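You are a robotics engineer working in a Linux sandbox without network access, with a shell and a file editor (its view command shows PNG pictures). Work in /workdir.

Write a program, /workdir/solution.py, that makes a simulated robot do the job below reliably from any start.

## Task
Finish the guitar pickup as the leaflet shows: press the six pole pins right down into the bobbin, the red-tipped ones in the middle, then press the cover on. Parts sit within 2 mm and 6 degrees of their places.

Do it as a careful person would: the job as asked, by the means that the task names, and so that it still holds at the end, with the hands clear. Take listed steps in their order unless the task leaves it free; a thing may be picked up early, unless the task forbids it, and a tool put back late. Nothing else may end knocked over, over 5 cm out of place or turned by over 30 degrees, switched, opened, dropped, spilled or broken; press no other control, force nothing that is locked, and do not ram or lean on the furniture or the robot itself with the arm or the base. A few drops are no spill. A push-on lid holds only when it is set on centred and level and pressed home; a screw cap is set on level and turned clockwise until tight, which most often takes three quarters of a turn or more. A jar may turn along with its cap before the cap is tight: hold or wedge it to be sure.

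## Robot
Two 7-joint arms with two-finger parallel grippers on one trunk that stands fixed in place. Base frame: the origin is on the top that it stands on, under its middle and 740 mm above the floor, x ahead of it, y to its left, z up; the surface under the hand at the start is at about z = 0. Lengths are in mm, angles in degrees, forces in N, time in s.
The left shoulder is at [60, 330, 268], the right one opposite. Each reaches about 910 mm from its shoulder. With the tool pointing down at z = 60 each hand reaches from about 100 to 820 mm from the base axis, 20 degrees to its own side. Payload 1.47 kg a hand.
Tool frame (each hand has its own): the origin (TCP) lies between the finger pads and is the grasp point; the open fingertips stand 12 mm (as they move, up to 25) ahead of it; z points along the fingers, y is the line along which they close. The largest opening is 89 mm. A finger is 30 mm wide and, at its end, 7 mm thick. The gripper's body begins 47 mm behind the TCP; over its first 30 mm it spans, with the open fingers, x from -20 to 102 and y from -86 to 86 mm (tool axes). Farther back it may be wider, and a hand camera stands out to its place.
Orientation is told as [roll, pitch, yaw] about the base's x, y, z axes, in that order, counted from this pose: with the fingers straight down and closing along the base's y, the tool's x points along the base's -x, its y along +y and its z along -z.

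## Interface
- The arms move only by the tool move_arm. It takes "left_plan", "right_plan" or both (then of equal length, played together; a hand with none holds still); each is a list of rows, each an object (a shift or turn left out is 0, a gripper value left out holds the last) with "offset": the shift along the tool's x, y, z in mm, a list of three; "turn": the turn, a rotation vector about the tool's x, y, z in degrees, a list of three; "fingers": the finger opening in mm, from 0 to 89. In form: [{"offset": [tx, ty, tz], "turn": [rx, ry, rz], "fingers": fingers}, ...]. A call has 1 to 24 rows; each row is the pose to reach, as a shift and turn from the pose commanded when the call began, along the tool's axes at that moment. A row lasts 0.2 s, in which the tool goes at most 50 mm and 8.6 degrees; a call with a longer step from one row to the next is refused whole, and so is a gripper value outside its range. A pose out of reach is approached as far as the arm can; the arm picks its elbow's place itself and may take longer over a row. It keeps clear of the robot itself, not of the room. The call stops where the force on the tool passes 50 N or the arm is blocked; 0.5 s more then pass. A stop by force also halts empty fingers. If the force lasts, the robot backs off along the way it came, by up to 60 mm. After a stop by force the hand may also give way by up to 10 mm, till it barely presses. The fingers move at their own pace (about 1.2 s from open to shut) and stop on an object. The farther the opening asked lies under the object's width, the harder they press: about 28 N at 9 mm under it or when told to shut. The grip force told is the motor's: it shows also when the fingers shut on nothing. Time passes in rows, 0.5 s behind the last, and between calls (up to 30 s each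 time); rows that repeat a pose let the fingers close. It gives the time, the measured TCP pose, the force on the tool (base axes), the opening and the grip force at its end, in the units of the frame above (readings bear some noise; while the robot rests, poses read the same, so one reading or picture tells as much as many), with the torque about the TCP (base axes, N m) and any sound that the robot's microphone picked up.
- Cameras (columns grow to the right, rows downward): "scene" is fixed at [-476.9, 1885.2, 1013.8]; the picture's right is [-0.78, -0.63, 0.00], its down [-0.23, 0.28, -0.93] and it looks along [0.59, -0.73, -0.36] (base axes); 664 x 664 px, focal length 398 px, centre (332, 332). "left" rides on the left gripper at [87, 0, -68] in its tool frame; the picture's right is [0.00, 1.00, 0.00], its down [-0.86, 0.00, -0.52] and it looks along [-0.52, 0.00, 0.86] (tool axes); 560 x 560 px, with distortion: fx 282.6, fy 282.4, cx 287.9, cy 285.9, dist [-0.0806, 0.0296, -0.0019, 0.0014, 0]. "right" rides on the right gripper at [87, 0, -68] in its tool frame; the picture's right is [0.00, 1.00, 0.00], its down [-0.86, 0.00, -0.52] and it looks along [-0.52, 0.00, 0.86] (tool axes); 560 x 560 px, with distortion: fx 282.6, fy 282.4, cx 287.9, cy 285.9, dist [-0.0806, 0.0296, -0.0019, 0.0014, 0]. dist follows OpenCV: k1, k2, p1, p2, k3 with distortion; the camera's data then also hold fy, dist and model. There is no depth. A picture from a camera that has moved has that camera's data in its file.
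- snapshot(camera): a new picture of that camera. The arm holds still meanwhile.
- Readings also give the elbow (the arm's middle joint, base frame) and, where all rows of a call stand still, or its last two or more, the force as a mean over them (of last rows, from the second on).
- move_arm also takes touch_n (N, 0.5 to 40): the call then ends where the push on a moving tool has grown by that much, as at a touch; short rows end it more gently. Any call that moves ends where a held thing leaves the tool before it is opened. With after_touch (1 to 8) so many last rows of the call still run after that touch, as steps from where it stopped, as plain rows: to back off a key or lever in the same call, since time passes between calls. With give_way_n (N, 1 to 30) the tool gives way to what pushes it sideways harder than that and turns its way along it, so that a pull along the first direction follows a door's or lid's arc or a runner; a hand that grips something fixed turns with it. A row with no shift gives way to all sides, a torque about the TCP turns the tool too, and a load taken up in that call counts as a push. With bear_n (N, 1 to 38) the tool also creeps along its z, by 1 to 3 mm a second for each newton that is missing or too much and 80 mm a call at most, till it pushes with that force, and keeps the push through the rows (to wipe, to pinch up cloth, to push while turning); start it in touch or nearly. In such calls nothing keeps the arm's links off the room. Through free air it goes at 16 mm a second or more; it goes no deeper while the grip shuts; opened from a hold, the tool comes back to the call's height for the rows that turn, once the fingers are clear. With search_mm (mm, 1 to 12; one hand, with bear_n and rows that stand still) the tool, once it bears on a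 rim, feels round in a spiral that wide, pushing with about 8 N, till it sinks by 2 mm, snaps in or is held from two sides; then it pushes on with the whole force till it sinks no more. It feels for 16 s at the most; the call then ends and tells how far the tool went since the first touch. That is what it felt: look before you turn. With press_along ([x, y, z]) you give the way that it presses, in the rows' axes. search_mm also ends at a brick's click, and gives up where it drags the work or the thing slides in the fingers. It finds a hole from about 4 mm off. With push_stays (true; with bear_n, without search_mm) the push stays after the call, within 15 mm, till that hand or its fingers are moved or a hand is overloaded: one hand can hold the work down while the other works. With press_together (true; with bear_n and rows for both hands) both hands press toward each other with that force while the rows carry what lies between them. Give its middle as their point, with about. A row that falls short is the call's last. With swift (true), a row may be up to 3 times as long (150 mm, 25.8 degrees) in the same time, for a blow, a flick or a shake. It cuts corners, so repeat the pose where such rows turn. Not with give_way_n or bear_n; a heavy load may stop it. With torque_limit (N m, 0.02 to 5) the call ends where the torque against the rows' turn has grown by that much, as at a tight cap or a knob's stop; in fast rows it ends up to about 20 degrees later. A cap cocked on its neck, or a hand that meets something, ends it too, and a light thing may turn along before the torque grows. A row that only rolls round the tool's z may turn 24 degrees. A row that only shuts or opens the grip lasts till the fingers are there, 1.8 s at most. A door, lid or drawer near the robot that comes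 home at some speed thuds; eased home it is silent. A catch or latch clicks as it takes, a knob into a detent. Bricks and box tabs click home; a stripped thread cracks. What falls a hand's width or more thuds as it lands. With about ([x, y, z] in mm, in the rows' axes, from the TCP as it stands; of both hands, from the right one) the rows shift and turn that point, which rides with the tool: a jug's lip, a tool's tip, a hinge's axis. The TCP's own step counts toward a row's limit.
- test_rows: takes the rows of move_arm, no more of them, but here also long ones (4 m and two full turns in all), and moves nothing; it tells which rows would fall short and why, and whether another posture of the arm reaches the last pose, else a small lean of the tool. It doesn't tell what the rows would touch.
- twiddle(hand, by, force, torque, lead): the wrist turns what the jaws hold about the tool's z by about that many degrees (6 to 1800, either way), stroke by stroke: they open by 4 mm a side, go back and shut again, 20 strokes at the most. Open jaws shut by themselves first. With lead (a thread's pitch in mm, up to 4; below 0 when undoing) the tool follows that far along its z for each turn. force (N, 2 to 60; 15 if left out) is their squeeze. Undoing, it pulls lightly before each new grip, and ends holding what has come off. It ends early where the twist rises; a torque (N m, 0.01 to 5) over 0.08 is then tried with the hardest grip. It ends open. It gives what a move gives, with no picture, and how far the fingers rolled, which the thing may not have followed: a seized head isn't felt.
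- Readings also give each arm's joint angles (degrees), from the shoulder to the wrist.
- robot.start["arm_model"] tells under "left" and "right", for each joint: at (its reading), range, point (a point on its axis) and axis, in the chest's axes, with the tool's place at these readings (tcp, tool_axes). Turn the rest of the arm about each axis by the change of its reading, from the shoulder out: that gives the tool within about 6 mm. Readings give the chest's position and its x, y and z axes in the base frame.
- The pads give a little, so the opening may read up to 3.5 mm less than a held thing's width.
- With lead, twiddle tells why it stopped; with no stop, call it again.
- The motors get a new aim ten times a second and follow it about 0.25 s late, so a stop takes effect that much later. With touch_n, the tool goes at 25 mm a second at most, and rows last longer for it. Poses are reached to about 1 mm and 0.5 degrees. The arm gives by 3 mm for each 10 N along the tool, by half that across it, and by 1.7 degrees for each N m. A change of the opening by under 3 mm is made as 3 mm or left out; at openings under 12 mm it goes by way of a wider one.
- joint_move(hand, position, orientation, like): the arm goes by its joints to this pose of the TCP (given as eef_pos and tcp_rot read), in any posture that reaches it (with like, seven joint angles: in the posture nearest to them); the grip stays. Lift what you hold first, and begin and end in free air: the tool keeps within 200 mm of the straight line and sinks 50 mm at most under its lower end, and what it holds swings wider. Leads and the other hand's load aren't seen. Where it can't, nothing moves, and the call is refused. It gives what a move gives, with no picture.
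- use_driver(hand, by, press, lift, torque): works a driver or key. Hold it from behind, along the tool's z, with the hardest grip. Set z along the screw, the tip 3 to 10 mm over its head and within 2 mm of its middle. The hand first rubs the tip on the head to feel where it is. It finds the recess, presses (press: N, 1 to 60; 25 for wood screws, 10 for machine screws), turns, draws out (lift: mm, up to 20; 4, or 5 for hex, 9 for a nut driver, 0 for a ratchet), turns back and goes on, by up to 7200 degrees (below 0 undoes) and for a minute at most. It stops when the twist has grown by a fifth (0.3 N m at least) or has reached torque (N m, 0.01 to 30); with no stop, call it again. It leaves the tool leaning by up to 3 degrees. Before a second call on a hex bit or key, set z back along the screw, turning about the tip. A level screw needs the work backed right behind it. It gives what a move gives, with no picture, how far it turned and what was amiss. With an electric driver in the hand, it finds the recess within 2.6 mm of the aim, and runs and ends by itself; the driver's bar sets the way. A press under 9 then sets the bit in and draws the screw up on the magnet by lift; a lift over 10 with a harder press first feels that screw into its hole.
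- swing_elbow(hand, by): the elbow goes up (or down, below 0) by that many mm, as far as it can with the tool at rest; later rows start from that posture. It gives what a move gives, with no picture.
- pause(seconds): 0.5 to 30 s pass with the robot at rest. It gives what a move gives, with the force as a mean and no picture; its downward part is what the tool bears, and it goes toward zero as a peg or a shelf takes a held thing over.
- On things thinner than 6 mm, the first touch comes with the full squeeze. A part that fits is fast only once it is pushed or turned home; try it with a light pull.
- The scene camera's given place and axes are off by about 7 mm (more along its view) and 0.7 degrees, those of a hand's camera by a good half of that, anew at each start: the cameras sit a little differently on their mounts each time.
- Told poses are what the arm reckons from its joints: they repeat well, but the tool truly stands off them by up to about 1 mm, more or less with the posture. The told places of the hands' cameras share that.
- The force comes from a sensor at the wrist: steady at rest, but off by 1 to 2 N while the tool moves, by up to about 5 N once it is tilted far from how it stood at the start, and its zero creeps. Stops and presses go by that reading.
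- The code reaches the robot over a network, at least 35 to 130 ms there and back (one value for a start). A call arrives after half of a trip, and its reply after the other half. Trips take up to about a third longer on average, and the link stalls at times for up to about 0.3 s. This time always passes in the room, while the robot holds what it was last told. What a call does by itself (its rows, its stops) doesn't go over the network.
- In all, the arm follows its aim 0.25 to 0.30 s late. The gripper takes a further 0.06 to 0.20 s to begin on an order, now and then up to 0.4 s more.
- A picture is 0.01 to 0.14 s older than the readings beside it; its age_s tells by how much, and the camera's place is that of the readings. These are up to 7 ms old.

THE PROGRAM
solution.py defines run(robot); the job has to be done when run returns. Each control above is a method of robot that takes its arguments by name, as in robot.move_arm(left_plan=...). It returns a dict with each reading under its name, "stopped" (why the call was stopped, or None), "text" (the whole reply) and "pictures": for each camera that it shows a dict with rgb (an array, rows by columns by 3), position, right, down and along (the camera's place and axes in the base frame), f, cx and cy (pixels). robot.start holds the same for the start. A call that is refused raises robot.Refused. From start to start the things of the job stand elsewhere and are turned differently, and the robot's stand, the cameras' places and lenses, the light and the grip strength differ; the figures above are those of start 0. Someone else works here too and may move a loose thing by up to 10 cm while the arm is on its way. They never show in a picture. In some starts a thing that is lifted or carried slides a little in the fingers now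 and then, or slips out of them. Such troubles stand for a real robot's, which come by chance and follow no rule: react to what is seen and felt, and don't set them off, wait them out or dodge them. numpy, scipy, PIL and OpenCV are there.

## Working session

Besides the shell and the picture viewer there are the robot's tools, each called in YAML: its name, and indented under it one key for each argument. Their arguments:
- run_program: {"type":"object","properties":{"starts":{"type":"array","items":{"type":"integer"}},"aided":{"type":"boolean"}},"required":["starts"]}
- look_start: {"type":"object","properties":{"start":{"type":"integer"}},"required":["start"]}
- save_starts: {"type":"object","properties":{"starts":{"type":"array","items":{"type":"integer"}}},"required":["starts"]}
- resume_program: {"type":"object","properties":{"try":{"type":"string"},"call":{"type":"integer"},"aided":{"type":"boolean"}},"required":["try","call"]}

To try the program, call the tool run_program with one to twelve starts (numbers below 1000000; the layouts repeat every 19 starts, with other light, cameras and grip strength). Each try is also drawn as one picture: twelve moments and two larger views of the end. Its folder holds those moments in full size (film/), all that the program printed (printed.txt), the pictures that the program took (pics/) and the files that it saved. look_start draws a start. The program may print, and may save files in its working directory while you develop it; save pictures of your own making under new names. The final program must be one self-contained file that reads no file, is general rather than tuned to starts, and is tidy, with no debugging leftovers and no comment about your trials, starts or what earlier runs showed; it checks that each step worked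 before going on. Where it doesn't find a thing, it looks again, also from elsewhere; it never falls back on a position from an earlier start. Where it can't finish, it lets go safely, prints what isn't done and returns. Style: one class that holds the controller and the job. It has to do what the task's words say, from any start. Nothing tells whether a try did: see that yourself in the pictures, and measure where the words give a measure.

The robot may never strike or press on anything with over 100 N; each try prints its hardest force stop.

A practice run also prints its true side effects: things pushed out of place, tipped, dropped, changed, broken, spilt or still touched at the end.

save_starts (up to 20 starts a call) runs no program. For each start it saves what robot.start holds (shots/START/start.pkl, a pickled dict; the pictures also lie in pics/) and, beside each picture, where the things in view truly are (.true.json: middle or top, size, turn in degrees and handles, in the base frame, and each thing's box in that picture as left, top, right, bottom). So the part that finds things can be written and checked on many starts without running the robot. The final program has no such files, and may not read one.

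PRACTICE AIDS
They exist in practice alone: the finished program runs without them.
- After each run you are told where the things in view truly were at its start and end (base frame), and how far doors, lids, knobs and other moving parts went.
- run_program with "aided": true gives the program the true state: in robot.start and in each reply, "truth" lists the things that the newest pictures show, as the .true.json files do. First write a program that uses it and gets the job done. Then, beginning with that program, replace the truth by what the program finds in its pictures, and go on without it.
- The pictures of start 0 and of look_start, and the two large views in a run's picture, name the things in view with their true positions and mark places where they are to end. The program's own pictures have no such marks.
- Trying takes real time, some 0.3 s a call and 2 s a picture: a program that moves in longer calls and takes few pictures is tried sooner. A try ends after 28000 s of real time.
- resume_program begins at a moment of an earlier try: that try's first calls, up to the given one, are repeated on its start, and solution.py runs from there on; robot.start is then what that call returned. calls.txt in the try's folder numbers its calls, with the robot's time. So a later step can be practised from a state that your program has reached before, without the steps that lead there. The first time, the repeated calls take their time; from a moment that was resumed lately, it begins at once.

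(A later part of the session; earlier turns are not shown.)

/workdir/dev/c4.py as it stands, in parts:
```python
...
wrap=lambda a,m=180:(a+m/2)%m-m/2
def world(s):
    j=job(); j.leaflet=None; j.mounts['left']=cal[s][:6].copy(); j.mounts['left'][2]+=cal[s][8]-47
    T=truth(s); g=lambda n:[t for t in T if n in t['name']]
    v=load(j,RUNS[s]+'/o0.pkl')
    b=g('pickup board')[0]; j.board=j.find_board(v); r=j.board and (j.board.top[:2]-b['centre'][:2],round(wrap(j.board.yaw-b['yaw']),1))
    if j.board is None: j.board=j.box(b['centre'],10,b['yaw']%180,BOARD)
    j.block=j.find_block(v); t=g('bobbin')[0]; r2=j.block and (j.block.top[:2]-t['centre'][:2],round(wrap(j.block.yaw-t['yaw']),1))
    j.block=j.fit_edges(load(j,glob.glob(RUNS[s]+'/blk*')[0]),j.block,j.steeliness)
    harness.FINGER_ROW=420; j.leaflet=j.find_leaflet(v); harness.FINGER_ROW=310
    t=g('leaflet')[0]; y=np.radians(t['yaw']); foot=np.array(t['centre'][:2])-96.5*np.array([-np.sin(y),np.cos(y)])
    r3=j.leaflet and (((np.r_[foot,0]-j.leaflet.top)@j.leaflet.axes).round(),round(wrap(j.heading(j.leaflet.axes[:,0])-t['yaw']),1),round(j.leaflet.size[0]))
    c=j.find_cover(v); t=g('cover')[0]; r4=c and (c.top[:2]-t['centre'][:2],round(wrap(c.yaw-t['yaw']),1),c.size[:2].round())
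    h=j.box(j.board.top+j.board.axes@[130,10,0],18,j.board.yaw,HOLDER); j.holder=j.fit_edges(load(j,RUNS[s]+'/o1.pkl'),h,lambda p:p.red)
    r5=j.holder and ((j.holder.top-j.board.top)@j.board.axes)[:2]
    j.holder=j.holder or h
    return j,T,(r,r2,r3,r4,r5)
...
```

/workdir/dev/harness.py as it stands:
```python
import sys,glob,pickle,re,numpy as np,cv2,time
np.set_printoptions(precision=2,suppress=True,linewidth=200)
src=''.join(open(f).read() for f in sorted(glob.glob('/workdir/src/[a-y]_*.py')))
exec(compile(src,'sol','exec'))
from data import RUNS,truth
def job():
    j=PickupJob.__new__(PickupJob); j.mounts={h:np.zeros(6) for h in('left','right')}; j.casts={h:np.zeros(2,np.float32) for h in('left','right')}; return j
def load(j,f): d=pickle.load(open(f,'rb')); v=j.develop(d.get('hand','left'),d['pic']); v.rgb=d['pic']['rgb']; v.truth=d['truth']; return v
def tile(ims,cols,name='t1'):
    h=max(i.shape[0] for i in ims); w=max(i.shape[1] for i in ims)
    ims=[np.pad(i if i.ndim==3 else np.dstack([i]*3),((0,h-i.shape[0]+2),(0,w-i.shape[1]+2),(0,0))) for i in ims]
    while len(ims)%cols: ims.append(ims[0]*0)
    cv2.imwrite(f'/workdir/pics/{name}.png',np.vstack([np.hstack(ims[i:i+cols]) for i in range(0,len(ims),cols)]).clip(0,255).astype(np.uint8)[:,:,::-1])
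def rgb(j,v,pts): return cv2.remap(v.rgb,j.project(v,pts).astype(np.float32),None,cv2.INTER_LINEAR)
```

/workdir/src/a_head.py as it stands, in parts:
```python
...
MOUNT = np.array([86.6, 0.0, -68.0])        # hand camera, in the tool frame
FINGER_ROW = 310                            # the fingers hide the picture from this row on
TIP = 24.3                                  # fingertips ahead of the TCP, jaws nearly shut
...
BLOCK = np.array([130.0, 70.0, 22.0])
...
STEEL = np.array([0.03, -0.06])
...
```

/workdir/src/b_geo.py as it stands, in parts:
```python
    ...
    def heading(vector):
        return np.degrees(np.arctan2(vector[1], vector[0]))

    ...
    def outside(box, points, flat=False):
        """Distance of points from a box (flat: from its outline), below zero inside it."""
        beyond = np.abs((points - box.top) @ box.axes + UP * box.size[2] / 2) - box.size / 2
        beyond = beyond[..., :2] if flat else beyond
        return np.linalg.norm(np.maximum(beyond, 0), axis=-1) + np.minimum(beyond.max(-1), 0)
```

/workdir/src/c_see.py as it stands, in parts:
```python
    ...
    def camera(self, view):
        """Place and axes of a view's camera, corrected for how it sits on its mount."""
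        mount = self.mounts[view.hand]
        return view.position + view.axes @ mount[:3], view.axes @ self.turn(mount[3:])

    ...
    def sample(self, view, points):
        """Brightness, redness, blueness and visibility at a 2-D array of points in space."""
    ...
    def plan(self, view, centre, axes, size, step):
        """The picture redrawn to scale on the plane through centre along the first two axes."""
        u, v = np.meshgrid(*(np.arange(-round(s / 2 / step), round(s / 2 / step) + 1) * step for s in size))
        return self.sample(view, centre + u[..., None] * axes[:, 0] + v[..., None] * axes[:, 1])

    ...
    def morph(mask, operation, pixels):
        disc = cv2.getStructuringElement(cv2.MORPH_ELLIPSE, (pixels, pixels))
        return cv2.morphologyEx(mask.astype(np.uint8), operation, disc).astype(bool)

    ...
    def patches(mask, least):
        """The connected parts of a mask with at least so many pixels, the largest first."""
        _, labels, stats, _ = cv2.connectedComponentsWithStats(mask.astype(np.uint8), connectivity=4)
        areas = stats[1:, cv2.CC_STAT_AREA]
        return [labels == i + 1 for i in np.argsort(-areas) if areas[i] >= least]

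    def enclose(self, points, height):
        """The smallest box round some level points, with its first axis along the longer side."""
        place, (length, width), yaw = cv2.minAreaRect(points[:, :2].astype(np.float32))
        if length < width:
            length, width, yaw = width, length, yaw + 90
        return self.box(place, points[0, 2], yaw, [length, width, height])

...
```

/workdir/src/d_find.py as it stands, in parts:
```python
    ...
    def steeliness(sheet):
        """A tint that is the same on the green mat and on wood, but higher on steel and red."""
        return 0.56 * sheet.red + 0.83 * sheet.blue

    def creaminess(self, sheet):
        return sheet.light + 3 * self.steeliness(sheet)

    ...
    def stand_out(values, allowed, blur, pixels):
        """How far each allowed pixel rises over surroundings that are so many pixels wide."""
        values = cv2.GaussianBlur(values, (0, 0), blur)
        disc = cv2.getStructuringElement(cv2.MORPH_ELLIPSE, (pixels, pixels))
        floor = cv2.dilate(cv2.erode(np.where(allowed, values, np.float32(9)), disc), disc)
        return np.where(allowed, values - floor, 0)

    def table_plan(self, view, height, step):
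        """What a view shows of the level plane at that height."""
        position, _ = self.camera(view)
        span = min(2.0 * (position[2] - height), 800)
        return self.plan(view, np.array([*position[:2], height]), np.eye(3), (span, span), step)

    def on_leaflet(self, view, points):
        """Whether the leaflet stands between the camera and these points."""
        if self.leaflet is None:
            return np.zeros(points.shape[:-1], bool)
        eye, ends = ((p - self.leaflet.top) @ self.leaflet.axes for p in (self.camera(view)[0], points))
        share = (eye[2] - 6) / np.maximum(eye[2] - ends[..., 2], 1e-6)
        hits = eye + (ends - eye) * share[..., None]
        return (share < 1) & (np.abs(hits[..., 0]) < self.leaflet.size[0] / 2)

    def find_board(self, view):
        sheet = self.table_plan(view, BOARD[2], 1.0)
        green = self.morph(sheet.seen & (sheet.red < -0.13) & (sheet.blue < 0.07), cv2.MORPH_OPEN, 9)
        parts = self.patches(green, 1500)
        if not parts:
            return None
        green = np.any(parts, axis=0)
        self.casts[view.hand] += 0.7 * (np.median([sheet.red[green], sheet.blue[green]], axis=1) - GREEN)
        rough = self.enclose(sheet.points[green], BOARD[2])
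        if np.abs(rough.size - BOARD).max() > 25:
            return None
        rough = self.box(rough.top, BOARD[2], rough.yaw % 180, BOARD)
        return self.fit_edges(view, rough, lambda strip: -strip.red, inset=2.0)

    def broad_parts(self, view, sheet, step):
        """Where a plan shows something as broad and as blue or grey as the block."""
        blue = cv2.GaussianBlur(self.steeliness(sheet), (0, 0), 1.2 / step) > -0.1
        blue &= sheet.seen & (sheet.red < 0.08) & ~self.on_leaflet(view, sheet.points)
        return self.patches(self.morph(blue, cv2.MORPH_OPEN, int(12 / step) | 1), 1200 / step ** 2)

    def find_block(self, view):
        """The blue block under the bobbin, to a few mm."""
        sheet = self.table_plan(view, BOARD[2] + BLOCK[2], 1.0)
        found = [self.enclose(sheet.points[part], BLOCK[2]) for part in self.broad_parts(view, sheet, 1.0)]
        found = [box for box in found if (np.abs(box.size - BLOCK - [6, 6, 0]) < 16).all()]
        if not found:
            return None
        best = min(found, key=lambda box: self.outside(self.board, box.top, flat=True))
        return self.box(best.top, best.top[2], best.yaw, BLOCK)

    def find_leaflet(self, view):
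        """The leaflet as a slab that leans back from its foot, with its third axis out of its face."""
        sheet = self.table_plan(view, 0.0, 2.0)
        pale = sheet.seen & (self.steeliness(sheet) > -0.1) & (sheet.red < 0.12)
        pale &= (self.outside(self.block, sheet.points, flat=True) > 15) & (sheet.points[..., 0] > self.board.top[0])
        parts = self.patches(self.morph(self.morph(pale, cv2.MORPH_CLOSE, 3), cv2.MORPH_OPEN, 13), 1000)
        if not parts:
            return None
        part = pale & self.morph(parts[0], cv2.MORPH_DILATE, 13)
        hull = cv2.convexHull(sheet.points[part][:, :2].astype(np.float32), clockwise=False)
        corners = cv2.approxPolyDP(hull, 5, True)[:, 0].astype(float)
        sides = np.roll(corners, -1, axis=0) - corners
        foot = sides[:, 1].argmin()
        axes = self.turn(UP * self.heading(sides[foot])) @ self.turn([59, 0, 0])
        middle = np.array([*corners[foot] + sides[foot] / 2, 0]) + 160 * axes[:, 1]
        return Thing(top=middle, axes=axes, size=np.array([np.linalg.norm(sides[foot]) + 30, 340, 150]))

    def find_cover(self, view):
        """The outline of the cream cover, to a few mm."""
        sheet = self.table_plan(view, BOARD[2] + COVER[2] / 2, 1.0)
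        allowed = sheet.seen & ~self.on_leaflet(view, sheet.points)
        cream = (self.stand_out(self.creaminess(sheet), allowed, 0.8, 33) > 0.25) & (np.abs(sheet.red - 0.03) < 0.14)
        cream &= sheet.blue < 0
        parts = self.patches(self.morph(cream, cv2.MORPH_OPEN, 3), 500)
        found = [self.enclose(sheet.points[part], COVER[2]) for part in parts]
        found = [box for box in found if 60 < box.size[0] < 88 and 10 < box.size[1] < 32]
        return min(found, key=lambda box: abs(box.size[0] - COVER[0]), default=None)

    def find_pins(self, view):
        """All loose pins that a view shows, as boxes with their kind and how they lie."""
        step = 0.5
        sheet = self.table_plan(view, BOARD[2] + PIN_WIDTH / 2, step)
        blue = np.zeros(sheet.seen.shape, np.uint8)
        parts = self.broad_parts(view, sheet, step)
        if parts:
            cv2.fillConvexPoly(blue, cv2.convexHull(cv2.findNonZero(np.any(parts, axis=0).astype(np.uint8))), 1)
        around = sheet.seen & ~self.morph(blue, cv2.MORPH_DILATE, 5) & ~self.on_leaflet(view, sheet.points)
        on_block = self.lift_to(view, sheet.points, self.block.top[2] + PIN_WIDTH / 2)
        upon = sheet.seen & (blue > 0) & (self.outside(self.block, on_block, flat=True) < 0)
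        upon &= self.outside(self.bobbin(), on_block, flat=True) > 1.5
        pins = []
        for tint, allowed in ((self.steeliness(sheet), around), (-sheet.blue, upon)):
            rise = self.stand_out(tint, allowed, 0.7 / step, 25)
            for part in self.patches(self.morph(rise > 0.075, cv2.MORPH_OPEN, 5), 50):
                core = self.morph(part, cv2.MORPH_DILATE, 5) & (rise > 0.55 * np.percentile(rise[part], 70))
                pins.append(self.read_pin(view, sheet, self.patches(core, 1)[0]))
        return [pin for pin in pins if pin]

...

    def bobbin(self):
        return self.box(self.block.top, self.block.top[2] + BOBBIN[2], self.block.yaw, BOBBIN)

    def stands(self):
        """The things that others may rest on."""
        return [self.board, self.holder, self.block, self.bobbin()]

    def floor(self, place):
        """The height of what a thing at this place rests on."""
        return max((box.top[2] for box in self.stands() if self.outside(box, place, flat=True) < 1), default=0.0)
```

View /workdir/pics/t1.png

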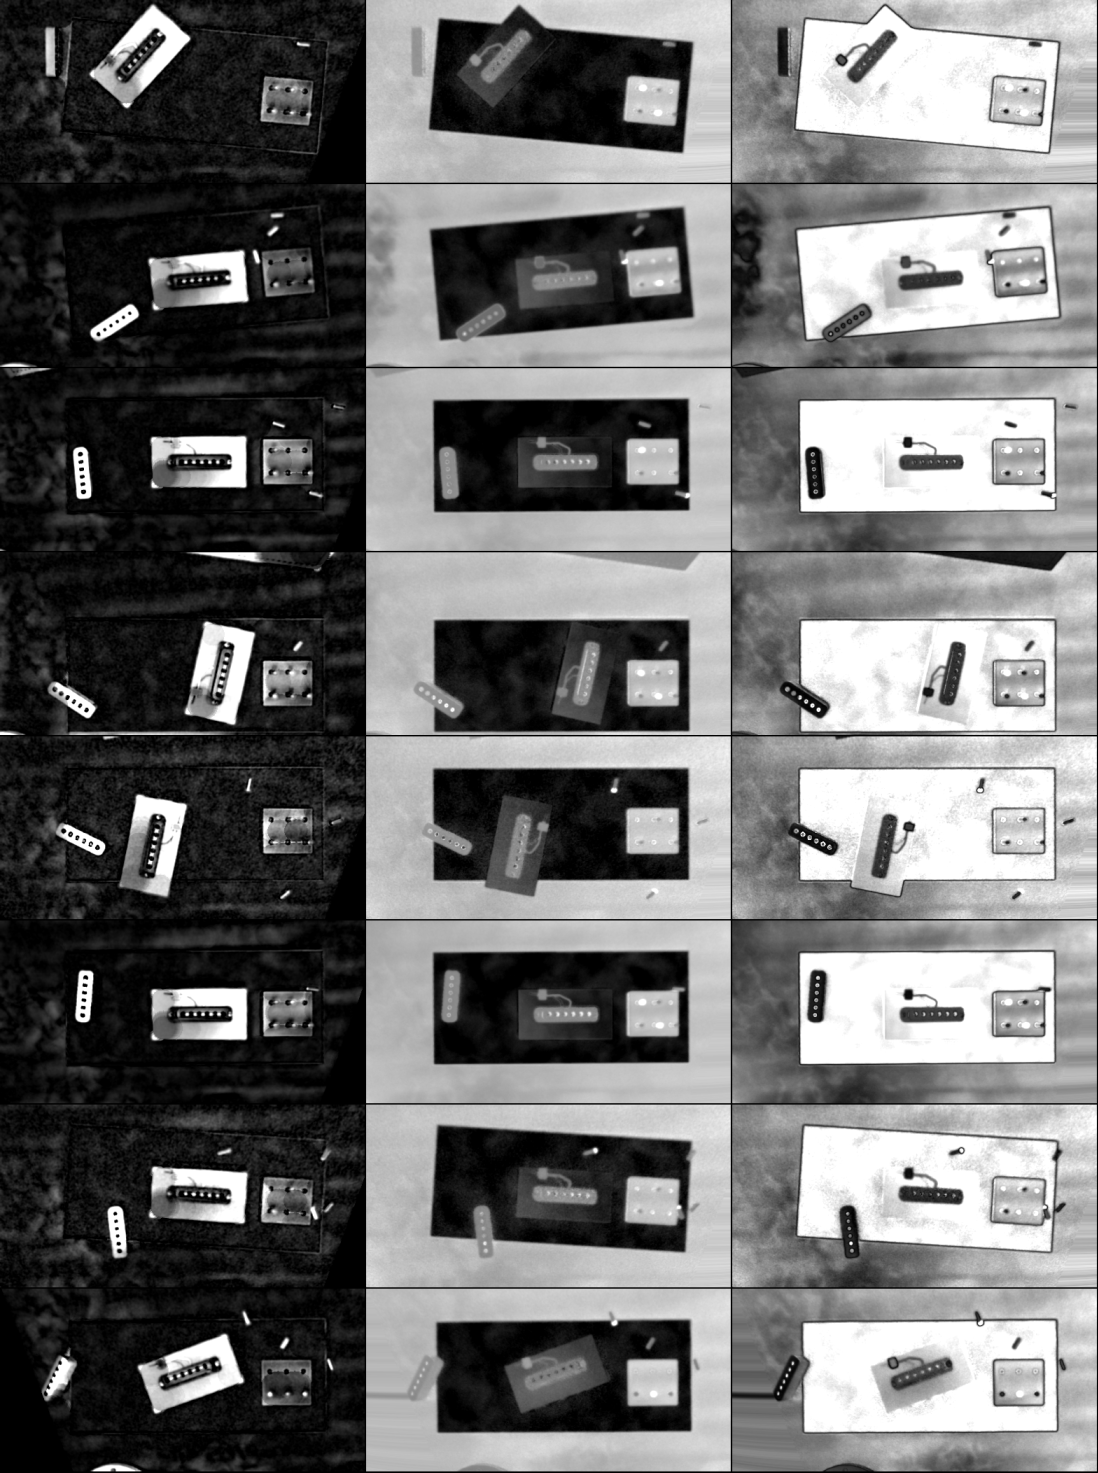

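```bash
cd /workdir/src; python3 - <<'EOF'
s=open('d_find.py').read()
a=s.index("        cream = (self.stand_out"); b=s.index('    def find_pins')
s=s[:a]+'''        rise = self.stand_out(self.creaminess(sheet), allowed, 0.8, 33)
        off_colour = cv2.GaussianBlur(np.hypot(sheet.red - 0.04, 0.6 * (sheet.blue + 0.17)), (0, 0), 1)
        cream = self.morph((rise > 0.25) & (off_colour < 0.125), cv2.MORPH_OPEN, 3)
        for part in sorted(self.patches(cream, 450), key=lambda part: -rise[part].sum()):
            box = self.enclose(sheet.points[part], COVER[2])
            if 58 < box.size[0] < 92 and 10 < box.size[1] < 36:
                return box
        return None

'''+s[b:]
open('d_find.py','w').write(s)
EOF
cd ../dev; cat > c6.py <<'EOF'
from c4 import *
E=[];t0=time.time();n=0
for s in sorted(RUNS):
    j,T,r=world(s); P=[t for t in T if 'pin' in t['name']]
    cv=j.find_cover(load(j,glob.glob(RUNS[s]+'/cov*')[0])); t=[t for t in T if 'cover' in t['name']][0]
    line=f"{s} cov {r[3] and r[3][0].round()} {cv and (cv.top[:2]-t['centre'][:2]).round(1)} {cv and cv.size[:2].round()} n={len(P)}"
    for f in [RUNS[s]+'/o0.pkl',RUNS[s]+'/o1.pkl']+sorted(glob.glob(RUNS[s]+'/pin*'))+glob.glob(RUNS[s]+'/blk*'):
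        v=load(j,f); pins=j.find_pins(v); n+=1; eye=j.camera(v)[0]; hit=[]; nm=f.split('/')[-1][:-4]
        for p in pins:
            t=min(P,key=lambda t:np.linalg.norm(p.top[:2]-t['centre'][:2])); d=p.top[:2]-t['centre'][:2]
            if np.linalg.norm(d)>6: line+=f" FP:{nm}{p.top.round()}{p.standing}"; continue
            hit.append(t)
            if (p.kind=='red')!=('red' in t['name']) or p.standing!=(t['tilt']<45) or abs(p.top[2]-t['foot_top_z'][1])>1.5: line+=f" BAD:{nm}{p.kind}{p.top.round()}{p.standing}"
            elif nm[:3]=='pin' and np.linalg.norm(eye[:2]-p.top[:2])<60: E.append((s,p.standing,*d,0 if p.standing else wrap(p.yaw-t['yaw']),*(p.seen if not p.standing else (0,0)),p.kind=='red',*t['centre'][:2]))
        for t in P:
            ang=np.linalg.norm(eye[:2]-t['centre'][:2])/eye[2]
            if t not in hit and j.sample(v,np.array([[t['centre']]],float)).seen[0,0] and ang<0.6: line+=f" MISS:{nm}{t['centre']}{ang:.2f}"
    print(line)
print((time.time()-t0)/n); E=np.array(E,float); pickle.dump(E,open('E.pkl','wb'))
for st in (0,1):
    e=E[E[:,1]==st]; print(st,len(e),e[:,2:7].mean(0),e[:,2:7].std(0),np.abs(e[:,4]).max())
    dev=[x[2:4]-e[(e[:,0]==x[0])&(e[:,8]==x[8])&(e[:,9]==x[9])][:,2:4].mean(0) for x in e]; print(np.std(dev,0),np.abs(dev).max())
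EOF
python3 c6.py
```

```text
19 cov [ 0. -2.] [-0.  -0.3] [69. 14.] n=6 MISS:o0[221.0, 109.0, 22.0]0.59 FP:o1[ 301. -107.   38.]False
20 cov [ 0. -3.] [-0.3  0.3] [75. 21.] n=6 MISS:o0[260.0, 24.0, 22.0]0.35 MISS:pin6[228.0, 23.0, 23.0]0.51 MISS:pin6[228.0, 47.0, 22.0]0.44
21 cov [ 1. -5.] [ 2. -6.] [85. 29.] n=6 FP:o1[232. -58.  38.]False BAD:pin4plain[243.  78.  24.]False MISS:pin4[317.0, 145.0, 13.0]0.45 MISS:pin6[262.0, 103.0, 23.0]0.31
22 cov [-1. -2.] [0.8 0.1] [76. 22.] n=6 MISS:o0[235.0, 42.0, 22.0]0.42 MISS:o0[239.0, 90.0, 22.0]0.55 BAD:o1red[275.  22.  24.]False FP:o1[267. -98.  38.]False BAD:pin4red[274.  23.  24.]False MISS:pin5[313.0, 44.0, 13.0]0.44 BAD:pin7red[277.  23.  24.]False FP:pin7[266. -83.  38.]False
23 cov [-2. -2.] [-1.2 -0.8] [74. 21.] n=6 FP:o0[208. 154.  24.]False FP:o0[300. 181.  16.]False FP:o0[221.  61.  38.]False MISS:o0[221.0, 73.0, 13.0]0.50 BAD:o1red[209. 158.  24.]False BAD:o1plain[301. 186.  16.]False FP:o1[269. -27.  38.]False BAD:pin4plain[219.  75.  24.]False FP:pin5[299. 184.  16.]False BAD:pin6red[211. 158.  24.]False FP:pin6[301. 185.  16.]False MISS:pin6[303.0, 191.0, 3.0]0.55 BAD:pin7plain[223.  75.  24.]False FP:pin7[233. 102.  30.]True FP:pin7[263. 124.  30.]True FP:pin7[233. 124.  30.]True FP:blk0[300. 180.  16.]False
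24 cov [-2. -1.] [-0.8  0.9] [74. 21.] n=6 FP:pin7[266. -22.  38.]False BAD:blk0plain[201. 146.  16.]False
25 cov [ 1. -2.] [-0.7  0.8] [74. 21.] n=6 MISS:o0[229.0, 44.0, 22.0]0.41 MISS:o0[261.0, 20.0, 22.0]0.34 FP:o1[ 270. -125.   38.]False
26 cov [ 1. -1.] [0.4 1.1] [74. 22.] n=6 BAD:o0red[166.  28.  16.]False BAD:o0plain[210.  46.  24.]False MISS:o0[261.0, 20.0, 22.0]0.34 BAD:o1plain[210.  49.  24.]False BAD:o1red[166.  32.  16.]False BAD:pin4red[166.  32.  16.]False BAD:pin5red[168.  30.  16.]False BAD:pin5plain[210.  47.  24.]False BAD:pin7plain[212.  50.  24.]False FP:blk0[211.  40.  24.]False
27 cov [ 1. -0.] [1.  0.8] [75. 21.] n=6 BAD:o0plain[274.  14.  24.]False FP:o0[ 266. -158.   38.]False FP:o0[ 271. -175.   38.]False BAD:o1red[272. -73.  24.]False FP:o1[ 265. -153.   38.]False BAD:pin4red[269. -73.  24.]False MISS:pin4[275.0, 14.0, 13.0]0.45 BAD:pin5plain[274.  13.  24.]False BAD:pin6red[204. -44.  24.]False BAD:pin6plain[275.  12.  24.]False BAD:pin7red[204. -40.  24.]False BAD:pin7red[273. -74.  24.]False BAD:blk0plain[275.  11.  24.]False MISS:blk0[272.0, -77.0, 13.0]0.43
28 cov [-1. -1.] [-0.  -0.6] [74. 21.] n=6 BAD:o0plain[210. 130.  24.]False MISS:o0[228.0, 63.0, 22.0]0.47 BAD:o1plain[210. 134.  16.]False FP:o1[223. -97.  38.]False BAD:pin4plain[282.  77.  24.]False BAD:pin4plain[211. 133.  16.]False BAD:pin5plain[283.  74.  24.]False BAD:pin5plain[211. 131.  24.]False BAD:pin7plain[213. 132.  24.]False BAD:blk0plain[282.  71.  24.]False
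29 cov [-1. -1.] [0.7 1. ] [75. 22.] n=6 FP:pin4[195. -30.  53.]False FP:pin6[211. -26.  53.]False MISS:pin6[174.0, 81.0, 23.0]0.37 MISS:pin6[206.0, 57.0, 23.0]0.31
30 cov [-1. -3.] [-0.2 -1.5] [75. 22.] n=6 FP:o0[263. 137.  24.]False MISS:o0[230.0, 66.0, 22.0]0.48 MISS:o0[258.0, 41.0, 13.0]0.40 MISS:o0[261.0, 91.0, 22.0]0.55 FP:o1[275. -55.  38.]False BAD:pin4red[256.  43.  24.]False BAD:pin6red[258.  45.  24.]False FP:blk0[ 227. -207.   16.]False FP:blk0[256.  31.  38.]False FP:blk0[263. 136.  24.]False MISS:blk0[258.0, 41.0, 13.0]0.38
31 cov [ 4. -2.] [2.5 0.7] [75. 22.] n=6 MISS:o0[261.0, 20.0, 22.0]0.35 MISS:o0[229.0, 44.0, 22.0]0.42 MISS:o0[261.0, 44.0, 22.0]0.42 MISS:o1[229.0, 20.0, 23.0]0.21 FP:pin6[ 266. -106.   38.]False
32 cov [ 1. -4.] [0.1 0.1] [75. 22.] n=6 BAD:o0plain[218.  16.  24.]False FP:o0[ 300. -241.   38.]False MISS:o0[261.0, -30.0, 22.0]0.21 BAD:o1plain[ 272. -109.   16.]False BAD:o1plain[354.   7.  16.]False MISS:o1[229.0, -30.0, 23.0]0.37 BAD:pin4plain[218.  15.  24.]False FP:pin5[352.  -0.  16.]False BAD:pin5plain[220.  14.  24.]False
33 cov [  3. -10.] [ 2.7 -6.1] [88. 24.] n=6 BAD:o0red[151. 125.   6.]False FP:o0[259. 193.  16.]False MISS:o0[229.0, 96.0, 22.0]0.55 BAD:o1red[150. 125.   6.]False FP:o1[235. -45.  38.]False BAD:pin4red[149. 125.   6.]False BAD:pin5plain[258. 197.  16.]False BAD:pin5red[154. 124.  16.]False BAD:pin6red[150. 125.   6.]False BAD:pin7plain[261. 195.  16.]False FP:pin7[234. -45.  38.]False FP:blk0[229. -56.  49.]True
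34 cov [ 1. -1.] [0.5 0.6] [75. 22.] n=6 MISS:o0[229.0, 96.0, 22.0]0.56 BAD:o1plain[281. 156.  24.]False BAD:pin4plain[279. 158.  24.]False BAD:pin5plain[280. 156.  24.]False MISS:pin6[229.0, 120.0, 23.0]0.34 MISS:pin6[261.0, 96.0, 23.0]0.35 FP:blk0[281. 152.  24.]False
35 cov [ 0. -2.] [1.3 0.9] [75. 21.] n=6 FP:o0[252. 125.  24.]False MISS:o0[261.0, 70.0, 22.0]0.49 MISS:o0[229.0, 94.0, 22.0]0.56 FP:o1[ 323. -189.   16.]False BAD:o1plain[251. 137.  16.]False BAD:pin4red[255.  25.  24.]False BAD:pin4plain[250. 137.  16.]False FP:pin5[249. 133.  16.]False BAD:pin6plain[252. 133.  16.]False BAD:pin7red[256.  27.  24.]False BAD:pin7plain[207.  32.  24.]False MISS:pin7[229.0, 70.0, 23.0]0.43
36 cov [-3. -2.] [-1.  -0.7] [75. 23.] n=6 FP:o0[226. 149.  24.]False FP:o0[234. 168.  24.]False FP:o0[281. -48.  38.]False MISS:o0[230.0, 89.0, 22.0]0.54 BAD:o1red[227. 152.  24.]False BAD:o1plain[234. 178.  16.]False FP:o1[280. -46.  38.]False FP:o1[277. -32.  38.]False BAD:pin5red[227. 151.  24.]False BAD:pin5plain[234. 177.  16.]False BAD:pin6red[230. 150.  24.]False FP:pin6[277. -46.  38.]False FP:blk0[228. 148.  24.]False
37 cov [1. 1.] [0.6 0.8] [73. 22.] n=6 BAD:o0plain[272. -13.  16.]False BAD:pin4plain[271. -13.  16.]False FP:pin5[270. -16.  16.]False MISS:pin5[272.0, -10.0, 3.0]0.54 FP:pin6[275. -22.  24.]False FP:pin7[263. -94.  30.]True BAD:pin8plain[274. -15.  16.]False FP:pin8[ 278. -217.   38.]False
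0.9542459502933532
0 57 [ 0.36 -0.1  23.66 17.81  5.2 ] [ 0.78  0.88 77.79  1.69  0.54] 89.98588559730915
[0.12 0.13] 0.38372551684364176
1 142 [0.26 0.23 0.   0.   0.  ] [0.81 0.75 0.   0.   0.  ] 0.0
[0.24 0.27] 0.6825031184618382
```

```bash
cd /workdir/dev; cat > c5.py <<'EOF'
from c4 import *
ims=[]
def W(s,c={}):
    if s not in c: c[s]=world(s)[0]
    return c[s]
for s,f,c in ((31,'o1',(229,20)),(34,'pin6',(245,110)),(21,'pin4',(317,145)),(30,'blk0',(258,41)),(22,'pin7',(266,-83)),(29,'pin4',(195,-30)),(23,'pin7',(245,110)),(33,'blk0',(229,-56))):
    j=W(s); v=load(j,RUNS[s]+f'/{f}.pkl')
    sh=j.plan(v,np.array([*c,13.]),np.eye(3),(90,90),.5)
    top=j.stand_out(j.steeliness(sh),sh.seen,1.4,25)
    ims+=[rgb(j,v,sh.points)*sh.seen[...,None],top*1000]
for s,c in ((21,(252,-179)),(33,(234,-174))):
    j=W(s); v=load(j,glob.glob(RUNS[s]+'/cov*')[0]); sh=j.plan(v,np.array([*c,17.]),np.eye(3),(180,180),1)
    rise=j.stand_out(j.creaminess(sh),sh.seen,0.8,33); off=cv2.GaussianBlur(np.hypot(sh.red - 0.04, 0.6 * (sh.blue + 0.17)), (0, 0), 1)
    ims+=[rgb(j,v,sh.points),rise*300,off*1000,((rise>.25)&(off<.125))*255.]
tile(ims,8)
EOF
python3 c5.py
```

```text
(no output)
```

View /workdir/pics/t1.png

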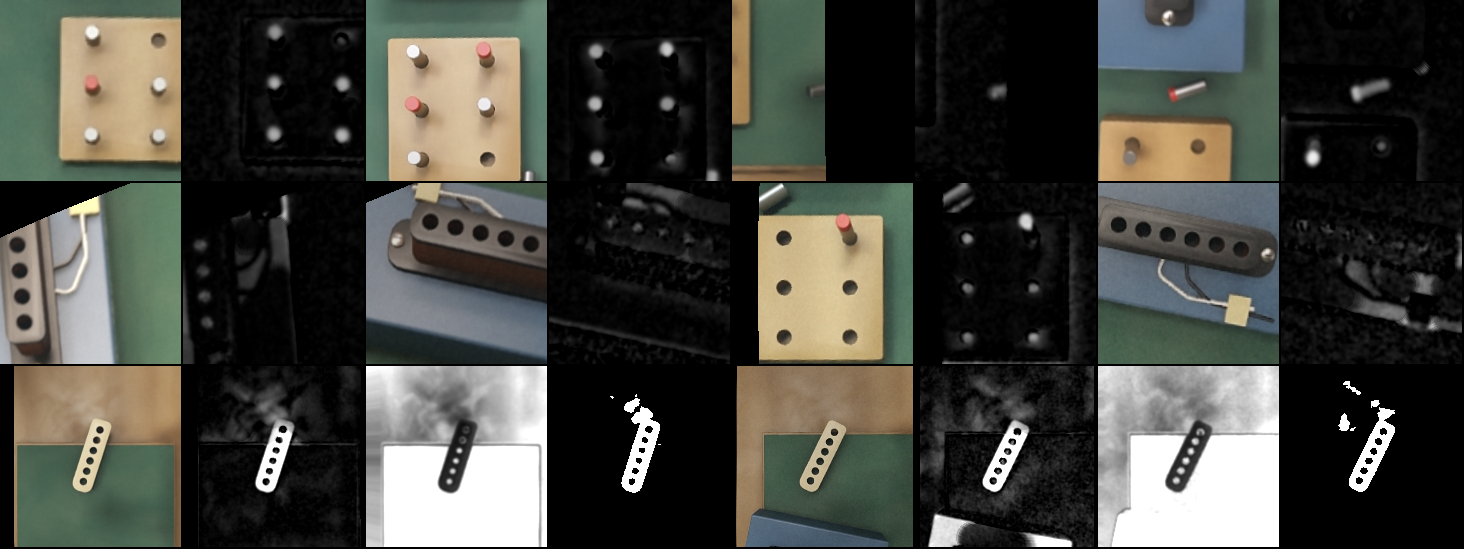

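```bash
cd /workdir/src; python3 - <<'EOF'
s=open('d_find.py').read()
a=s.index("    def broad_parts"); b=s.index('    def find_leaflet')
s=s[:a]+'''    def find_block(self, view):
        """The blue block under the bobbin, to a few mm."""
        sheet = self.table_plan(view, BOARD[2] + BLOCK[2], 1.0)
        blue = cv2.GaussianBlur(self.steeliness(sheet), (0, 0), 1.2) > -0.1
        blue &= sheet.seen & (sheet.red < 0.08) & ~self.on_leaflet(view, sheet.points)
        parts = self.patches(self.morph(blue, cv2.MORPH_OPEN, 15), 3000)
        found = [self.enclose(sheet.points[part], BLOCK[2]) for part in parts]
        found = [box for box in found if (np.abs(box.size - BLOCK - [6, 6, 0]) < 16).all()]
        if not found:
            return None
        best = min(found, key=lambda box: self.outside(self.board, box.top, flat=True))
        return self.box(best.top, best.top[2], best.yaw, BLOCK)

'''+s[b:]
a=s.index("        cream = self.morph((rise"); b=s.index('    def bobbin')
s=s[:a]+'''        for level in (0.6, 0.45, 0.35, 0.25):
            cream = self.morph((rise > level) & (off_colour < 0.125), cv2.MORPH_OPEN, 3)
            for part in self.patches(cream, 450):
                box = self.enclose(sheet.points[part], COVER[2])
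                if 65 < box.size[0] < 90 and 10 < box.size[1] < 36:
                    return box
        return None

    def lift_to(self, view, points, height):
        """Slide points along their lines of sight to another height."""
        eye = self.camera(view)[0]
        return eye + (points - eye) * (eye[2] - height) / (eye[2] - points[..., 2:])

    def covered_by(self, view, sheet, box, margin):
        """Where a plan shows a box, grown by a margin."""
        corners = box.top + (np.array(list(product((-0.5, 0.5), (-0.5, 0.5), (-1, 0))))
                             * (box.size + [2 * margin, 2 * margin, 0])) @ box.axes.T
        origin, step = sheet.points[0, 0], sheet.points[0, 1, 0] - sheet.points[0, 0, 0]
        pixels = (self.lift_to(view, corners, origin[2]) - origin)[:, :2] / step
        hull = cv2.convexHull(pixels.round().astype(np.int32))
        return cv2.fillConvexPoly(np.zeros(sheet.seen.shape, np.uint8), hull, 1) > 0

    def find_pins(self, view):
        """All loose pins that a view shows, as boxes with their kind and how they lie."""
        step = 0.5
        sheet = self.table_plan(view, BOARD[2] + PIN_WIDTH / 2, step)
        free = sheet.seen & ~self.on_leaflet(view, sheet.points)
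        for box in filter(None, (self.bobbin(), self.cover)):
            free &= ~self.covered_by(view, sheet, box, 1.5)
        block_top = self.box(self.block.top, self.block.top[2], self.block.yaw, BLOCK * [1, 1, 0])
        places = [(self.steeliness(sheet), free & ~self.covered_by(view, sheet, self.block, 1.0), 2.8),
                  (-sheet.blue, free & self.covered_by(view, sheet, block_top, -1.0), 4.6)]
        pins = []
        for tint, allowed, least_width in places:
            rise = self.stand_out(tint, allowed, 0.7 / step, 25)
            for part in self.patches(self.morph(rise > 0.075, cv2.MORPH_OPEN, 5), 50):
                core = self.morph(part, cv2.MORPH_DILATE, 5) & (rise > 0.55 * np.percentile(rise[part], 70))
                pins.append(self.read_pin(view, sheet, self.patches(core, 1)[0], least_width))
        return list(filter(None, pins))

    def read_pin(self, view, sheet, part, least_width):
        """The pin that a patch of a plan shows, or None where it isn't one."""
        points, tints = sheet.points[part], np.c_[sheet.red[part], sheet.blue[part]]
        capped = tints @ [1, 0.45] > 0.19
        kind = "red" if capped.sum() > 14 else "plain"
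        middle = points.mean(0)
        along, across = np.linalg.svd(points - middle, full_matrices=False)[2][:2]
        ends = np.percentile((points - middle) @ along, [1, 99])
        length, width = np.ptp(ends) + 0.5, np.std((points - middle) @ across) * 12 ** 0.5
        if not least_width < width < 9 or length > 27:
            return None
        if kind == "plain" and np.abs(np.median(tints, axis=0) - STEEL).max() > 0.16:
            return None
        if length < 12:
            return self.standing_pin(view, middle, kind)
        if kind == "red" and (points[capped].mean(0) - middle) @ along < 0:
            along, ends = -along, -ends
        middle = self.come_to_rest(view, middle + along * ends.mean(), PIN_WIDTH / 2)
        return self.box(middle, middle[2] + PIN_WIDTH / 2, self.heading(along),
                        [PIN_LENGTH[kind], PIN_WIDTH, PIN_WIDTH], kind=kind, standing=False, seen=(length, width))

    def standing_pin(self, view, spot, kind):
        """The pin whose top a round spot is: in the holder, or on its end right under the camera."""
        top = self.lift_to(view, spot, self.holder.top[2] - HOLDER_DEPTH + PIN_LENGTH[kind])
        if np.linalg.norm(self.holder_holes()[:, :2] - top[:2], axis=1).min() > 4:
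            top = self.come_to_rest(view, spot, PIN_LENGTH[kind])
            if np.linalg.norm((self.camera(view)[0] - top)[:2]) > 30 or self.floor(top) > self.holder.top[2]:
                return None
        return self.box(top, top[2], self.holder.yaw, [PIN_WIDTH, PIN_WIDTH, PIN_LENGTH[kind]],
                        kind=kind, standing=True)

    def come_to_rest(self, view, point, height):
        """The lowest place on a line of sight that lies so high over what is under it."""
        for level in [0.0] + [box.top[2] for box in self.stands()]:
            place = self.lift_to(view, point, level + height)
            if self.floor(place) <= level:
                return place
        return place

    def holder_holes(self):
        return self.holder.top + np.array(list(product((-24, 0, 24), (-16, 16), [0]))) @ self.holder.axes.T

'''+s[b:]
open('d_find.py','w').write(s)
EOF
cd ../dev; sed -i 's/    h=j.box(j.board.top+/    j.cover=c and j.box(c.top,24,c.yaw,COVER+[4,4,0]); h=j.box(j.board.top+/' c4.py; sed -i "s/wrap(p.yaw-t\['yaw'\])/wrap(p.yaw-t['yaw'],90)/; s/ and ang<0.6/ and ang<0.45/" c6.py; python3 c6.py | sed 's/False//g'
```

```text
19 cov [ 0. -2.] [-0.  -0.3] [67. 13.] n=6
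20 cov [ 0. -3.] [-0.3  0.3] [74. 21.] n=6 BAD:o0plain[330.  87.   6.] MISS:o0[260.0, 24.0, 22.0]0.35 MISS:pin6[228.0, 47.0, 22.0]0.44 FP:blk0[332.  92.   6.]
21 cov [ 1. -2.] [0.6 1.2] [70. 21.] n=6
22 cov [-1. -2.] [0.8 0.1] [75. 21.] n=6 MISS:o0[235.0, 42.0, 22.0]0.42 FP:o1[267. -97.  38.] MISS:pin5[313.0, 44.0, 13.0]0.44 FP:pin7[266. -83.  38.]
23 cov [-2. -2.] [-0.7 -0.7] [73. 21.] n=6
24 cov [-2. -1.] [-0.8  0.9] [74. 21.] n=6
25 cov [ 1. -2.] [-1.   1.1] [74. 21.] n=6 FP:o0[321.  84.   6.] MISS:o0[229.0, 44.0, 22.0]0.41 MISS:o0[261.0, 20.0, 22.0]0.34 FP:blk0[322.  90.   6.]
26 cov [ 1. -3.] [0.6 1. ] [74. 21.] n=6 MISS:o0[261.0, 20.0, 22.0]0.34 FP:blk0[288.  85.   6.]
27 cov [ 1. -1.] [1.  0.9] [74. 20.] n=6 MISS:pin4[275.0, 14.0, 13.0]0.45 MISS:blk0[272.0, -77.0, 13.0]0.43
28 cov [-2. -2.] [-0.5  0.3] [72. 20.] n=6 BAD:o0plain[210. 135.  16.] BAD:o1plain[210. 134.  16.] BAD:pin4plain[211. 133.  16.] BAD:pin5plain[210. 134.  16.] BAD:pin7plain[209. 134.  16.]
29 cov [-3.  0.] [0.7 1. ] [73. 21.] n=6 MISS:o0[206.0, 57.0, 23.0]0.44
30 cov [ 1. -3.] [ 0.9 -1.3] [71. 21.] n=6
31 cov [ 2. -2.] [2.3 0.6] [74. 21.] n=6 MISS:o0[261.0, 20.0, 22.0]0.35 MISS:o0[229.0, 44.0, 22.0]0.42 MISS:o0[261.0, 44.0, 22.0]0.42 FP:pin6[ 267. -106.   38.]
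32 cov [-1. -2.] [0.4 0. ] [74. 21.] n=6 FP:o0[ 300. -241.   38.] MISS:o0[261.0, -30.0, 22.0]0.21
33 cov [-1. -1.] [-0.2  0.6] [72. 20.] n=6 BAD:o0red[151. 125.   6.] BAD:o1red[150. 125.   6.] BAD:pin4red[149. 125.   6.] BAD:pin5red[150. 126.   6.] BAD:pin6red[150. 125.   6.] FP:pin7[234. -45.  38.]
34 cov [ 1. -2.] [0.4 0.5] [74. 21.] n=6
35 cov [ 1. -3.] [1.4 0.9] [74. 21.] n=6
36 cov [-2. -1.] [-0.7 -0.7] [73. 21.] n=6 FP:o0[280. -48.  38.] FP:o1[280. -46.  38.] FP:o1[277. -32.  38.] FP:pin6[311. 179.   6.] FP:blk0[313. 180.   6.]
37 cov [-134.   71.] [3.3 2.2] [66. 21.] n=6 BAD:o0red[ 342. -135.    6.] FP:o1[ 342. -141.    6.] FP:pin5[ 283. -247.   16.] FP:pin7[ 343. -142.    6.] FP:blk0[ 344. -130.    6.]
0.6430478659201795
0 62 [ 0.36 -0.06 -0.01 17.78  5.17] [0.75 0.87 9.72 1.67 0.56] 35.33098785592994
[0.17 0.16] 0.49804384421844594
1 144 [0.27 0.24 0.   0.   0.  ] [0.81 0.75 0.   0.   0.  ] 0.0
[0.24 0.28] 0.6825031184618382
```

```bash
cd /workdir/src; python3 - <<'EOF'
s=open('d_find.py').read()
a=s.index("    def on_leaflet"); b=s.index('    def find_board')
s=s[:a]+'''    def in_sight(self, view, sheet):
        """Where a plan shows the table or what lies on it, not the robot's feet or the leaflet."""
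        free = sheet.seen.copy()
        for foot in FEET:
            free &= np.linalg.norm(sheet.points[..., :2] - foot, axis=-1) > 110
        if self.leaflet:
            eye, ends = ((p - self.leaflet.top) @ self.leaflet.axes for p in (self.camera(view)[0], sheet.points))
            share = (eye[2] - 8) / np.maximum(eye[2] - ends[..., 2], 1e-6)
            free &= (share > 1) | (np.abs(eye[0] + (ends[..., 0] - eye[0]) * share) > self.leaflet.size[0] / 2)
        return free

'''+s[b:]
s=s.replace("blue &= sheet.seen & (sheet.red < 0.08) & ~self.on_leaflet(view, sheet.points)","blue &= (sheet.red < 0.08) & self.in_sight(view, sheet)")
s=s.replace("""        allowed = sheet.seen & ~self.on_leaflet(view, sheet.points)
        rise = self.stand_out(self.creaminess(sheet), allowed, 0.8, 33)""","""        rise = self.stand_out(self.creaminess(sheet), self.in_sight(view, sheet), 0.8, 33)""")
s=s.replace("free = sheet.seen & ~self.on_leaflet(view, sheet.points)","free = self.in_sight(view, sheet)")
s=s.replace("""        block_top = self.box(self.block.top, self.block.top[2], self.block.yaw, BLOCK * [1, 1, 0])
        places = [(self.steeliness(sheet), free & ~self.covered_by(view, sheet, self.block, 1.0), 2.8),
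                  (-sheet.blue, free & self.covered_by(view, sheet, block_top, -1.0), 4.6)]
""","""        places = [(self.steeliness(sheet), free & ~self.covered_by(view, sheet, self.block, 1.0), 2.8)]
        if self.outside(self.block, self.camera(view)[0], flat=True) < 0:
            places.append((-sheet.blue, free & self.covered_by(view, sheet, self.block, -1.0), 4.6))
""")
s=s.replace("""        if kind == "plain" and np.abs(np.median(tints, axis=0) - STEEL).max() > 0.16:
            return None
        if length < 12:
            return self.standing_pin(view, middle, kind)
""","""        if kind == "plain" and np.abs(np.median(tints, axis=0) - STEEL).max() > 0.24:
            return None
        if length < 12:
            shade = np.median(sheet.light[self.morph(part, cv2.MORPH_DILATE, 25)]) - np.median(sheet.light[part])
            p=self.standing_pin(view, middle, kind)
            if p: p.dbg=(shade,np.median(tints, axis=0)[1],length,width)
            return p
""")
open('d_find.py','w').write(s)
s=open('a_head.py').read()
s=s.replace("FINGER_ROW","FEET = np.array([[60, 330], [60, -330], [0, 0]])   # of the arms and of the mast\nFINGER_ROW")
open('a_head.py','w').write(s)
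EOF
cd ../dev; python3 - <<'EOF'
s=open('c6.py').read()
s=s.replace("            if np.linalg.norm(d)>6:","            if p.standing: S.append((np.linalg.norm(d)<6,p.kind=='red',np.linalg.norm(eye[:2]-p.top[:2])/eye[2],*p.dbg))\n            if np.linalg.norm(d)>11:").replace("E=[];","E=[];S=[];").replace("abs(p.top[2]-t['foot_top_z'][1])>1.5","(abs(p.top[2]-t['foot_top_z'][1])>2.5 and np.linalg.norm(eye[:2]-p.top[:2])<30)")
s=s.replace("    print(line)","    if ':' in line or 'None' in line: print(line)")
s+='''
S=np.array(S,float)
for g in (S[(S[:,0]==1)&(S[:,1]==0)],S[(S[:,0]==1)&(S[:,1]==1)],S[S[:,0]==0]): print(len(g),len(g) and np.percentile(g[:,2:],[0,2,50,98,100],axis=0).T)
e=E[E[:,1]==0]; print(np.sort([abs(wrap(x[4]-e[(e[:,0]==x[0])&(e[:,8]==x[8])&(e[:,9]==x[9])][0,4],90)) for x in e])[-8:]); print(e[np.abs(e[:,4])>3][:,[0,4,5,6,7,8,9]])
print(np.percentile(e[e[:,7]==0][:,5:7],[0,50,100],axis=0).T,np.percentile(e[e[:,7]==1][:,5:7],[0,50,100],axis=0).T)
'''
open('c6.py','w').write(s)
EOF
python3 c6.py | sed 's/False//g'
```

```text
20 cov [ 0. -3.] [-0.3  0.3] [74. 21.] n=6 MISS:pin6[228.0, 47.0, 22.0]0.44
22 cov [-1. -2.] [0.8 0.1] [75. 21.] n=6 MISS:pin5[313.0, 44.0, 13.0]0.44
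23 cov [-2. -2.] [-0.7 -0.7] [73. 21.] n=6 FP:pin6[231.  95.  30.]True
25 cov [ 1. -2.] [-1.   1.1] [74. 21.] n=6 FP:pin6[264.  48.  30.]True FP:blk0[322.  90.   6.]
27 cov [ 1. -1.] [1.  0.9] [74. 20.] n=6 FP:o1[230.  -1.  30.]True MISS:pin4[275.0, 14.0, 13.0]0.45 FP:pin7[263.  -4.  30.]True FP:pin7[233.  -4.  30.]True MISS:blk0[272.0, -77.0, 13.0]0.43
29 cov [-3.  0.] [0.7 1. ] [73. 21.] n=6 MISS:o0[206.0, 57.0, 23.0]0.44
31 cov [ 2. -2.] [2.3 0.6] [74. 21.] n=6 FP:o0[ 274. -141.   38.]
37 cov [1. 2.] [3.3 2.2] [66. 21.] n=6 FP:pin7[263. -50.  30.]True FP:pin7[263. -72.  30.]True FP:pin8[ 265. -100.   30.]True
0.670643177558118
0 64 [ 0.34 -0.06  0.01 17.77  5.15] [0.75 0.86 9.57 1.64 0.56] 35.33098785592994
[0.17 0.15] 0.49804384421844594
1 144 [0.27 0.24 0.   0.   0.  ] [0.81 0.75 0.   0.   0.  ] 0.0
[0.24 0.28] 0.6825031184618382
271 [[ 0.    0.01  0.3   0.74  0.77]
 [-0.6  -0.51 -0.15  0.25  0.37]
 [-0.3  -0.27 -0.1  -0.03  0.02]
 [ 6.04  6.48  7.31  8.53 10.61]
 [ 3.4   4.76  5.77  6.31  6.8 ]]
134 [[ 0.    0.05  0.3   0.65  0.74]
 [-0.43 -0.07  0.18  0.33  0.36]
 [-0.8  -0.79 -0.61 -0.29 -0.26]
 [ 6.07  6.2   7.17  9.56 10.55]
 [ 4.25  4.74  5.62  5.92  6.04]]
8 [[ 0.1   0.11  0.21  0.31  0.32]
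 [ 0.59  0.59  0.68  0.78  0.79]
 [-0.29 -0.29 -0.26 -0.23 -0.23]
 [ 5.03  5.05  5.42  5.78  5.8 ]
 [ 3.54  3.62  4.47  4.7   4.7 ]]
[1.07 1.2  1.36 1.66 1.97 2.08 2.1  2.13]
[[  21.     33.72   19.83    5.71    1.    200.    165.  ]
 [  21.     18.86   17.01    5.73    0.    243.     75.  ]
 [  23.     11.16   16.64    5.06    0.    186.    169.  ]
 [  23.     28.42   17.1     4.66    0.    300.    102.  ]
 [  23.     -3.     17.11    4.13    0.    221.     73.  ]
 [  24.     -6.1    19.63    5.43    1.    198.    149.  ]
 [  24.     -6.33   16.87    5.23    0.    299.     96.  ]
 [  27.     -4.74   16.62    5.64    0.    193.     24.  ]
 [  27.      7.9    20.11    6.26    1.    200.    -43.  ]
 [  27.    -22.21   19.52    5.31    1.    272.    -77.  ]
 [  27.    -20.08   19.71    5.49    1.    272.    -77.  ]
 [  27.    -17.35   17.5     4.63    0.    275.     14.  ]
 [  29.    -35.33   16.89    5.52    0.    243.     98.  ]
 [  30.     -3.14   19.75    5.64    1.    258.     41.  ]
 [  32.     14.86   17.01    5.34    0.    217.     19.  ]
 [  32.     -4.07   19.25    5.83    1.    271.   -107.  ]
 [  35.     -3.9    16.72    4.52    0.    206.     27.  ]
 [  36.     14.65   20.84    5.64    1.    227.    155.  ]
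 [  36.      3.6    16.11    4.88    0.    234.    182.  ]
 [  36.     -7.55   19.21    5.03    1.    315.     25.  ]
 [  36.     14.61   17.17    5.56    0.    310.    171.  ]]
[[15.58 16.97 17.52]
 [ 3.69  5.06  6.17]] [[17.93 19.52 25.93]
 [ 4.34  5.49  6.26]]
```

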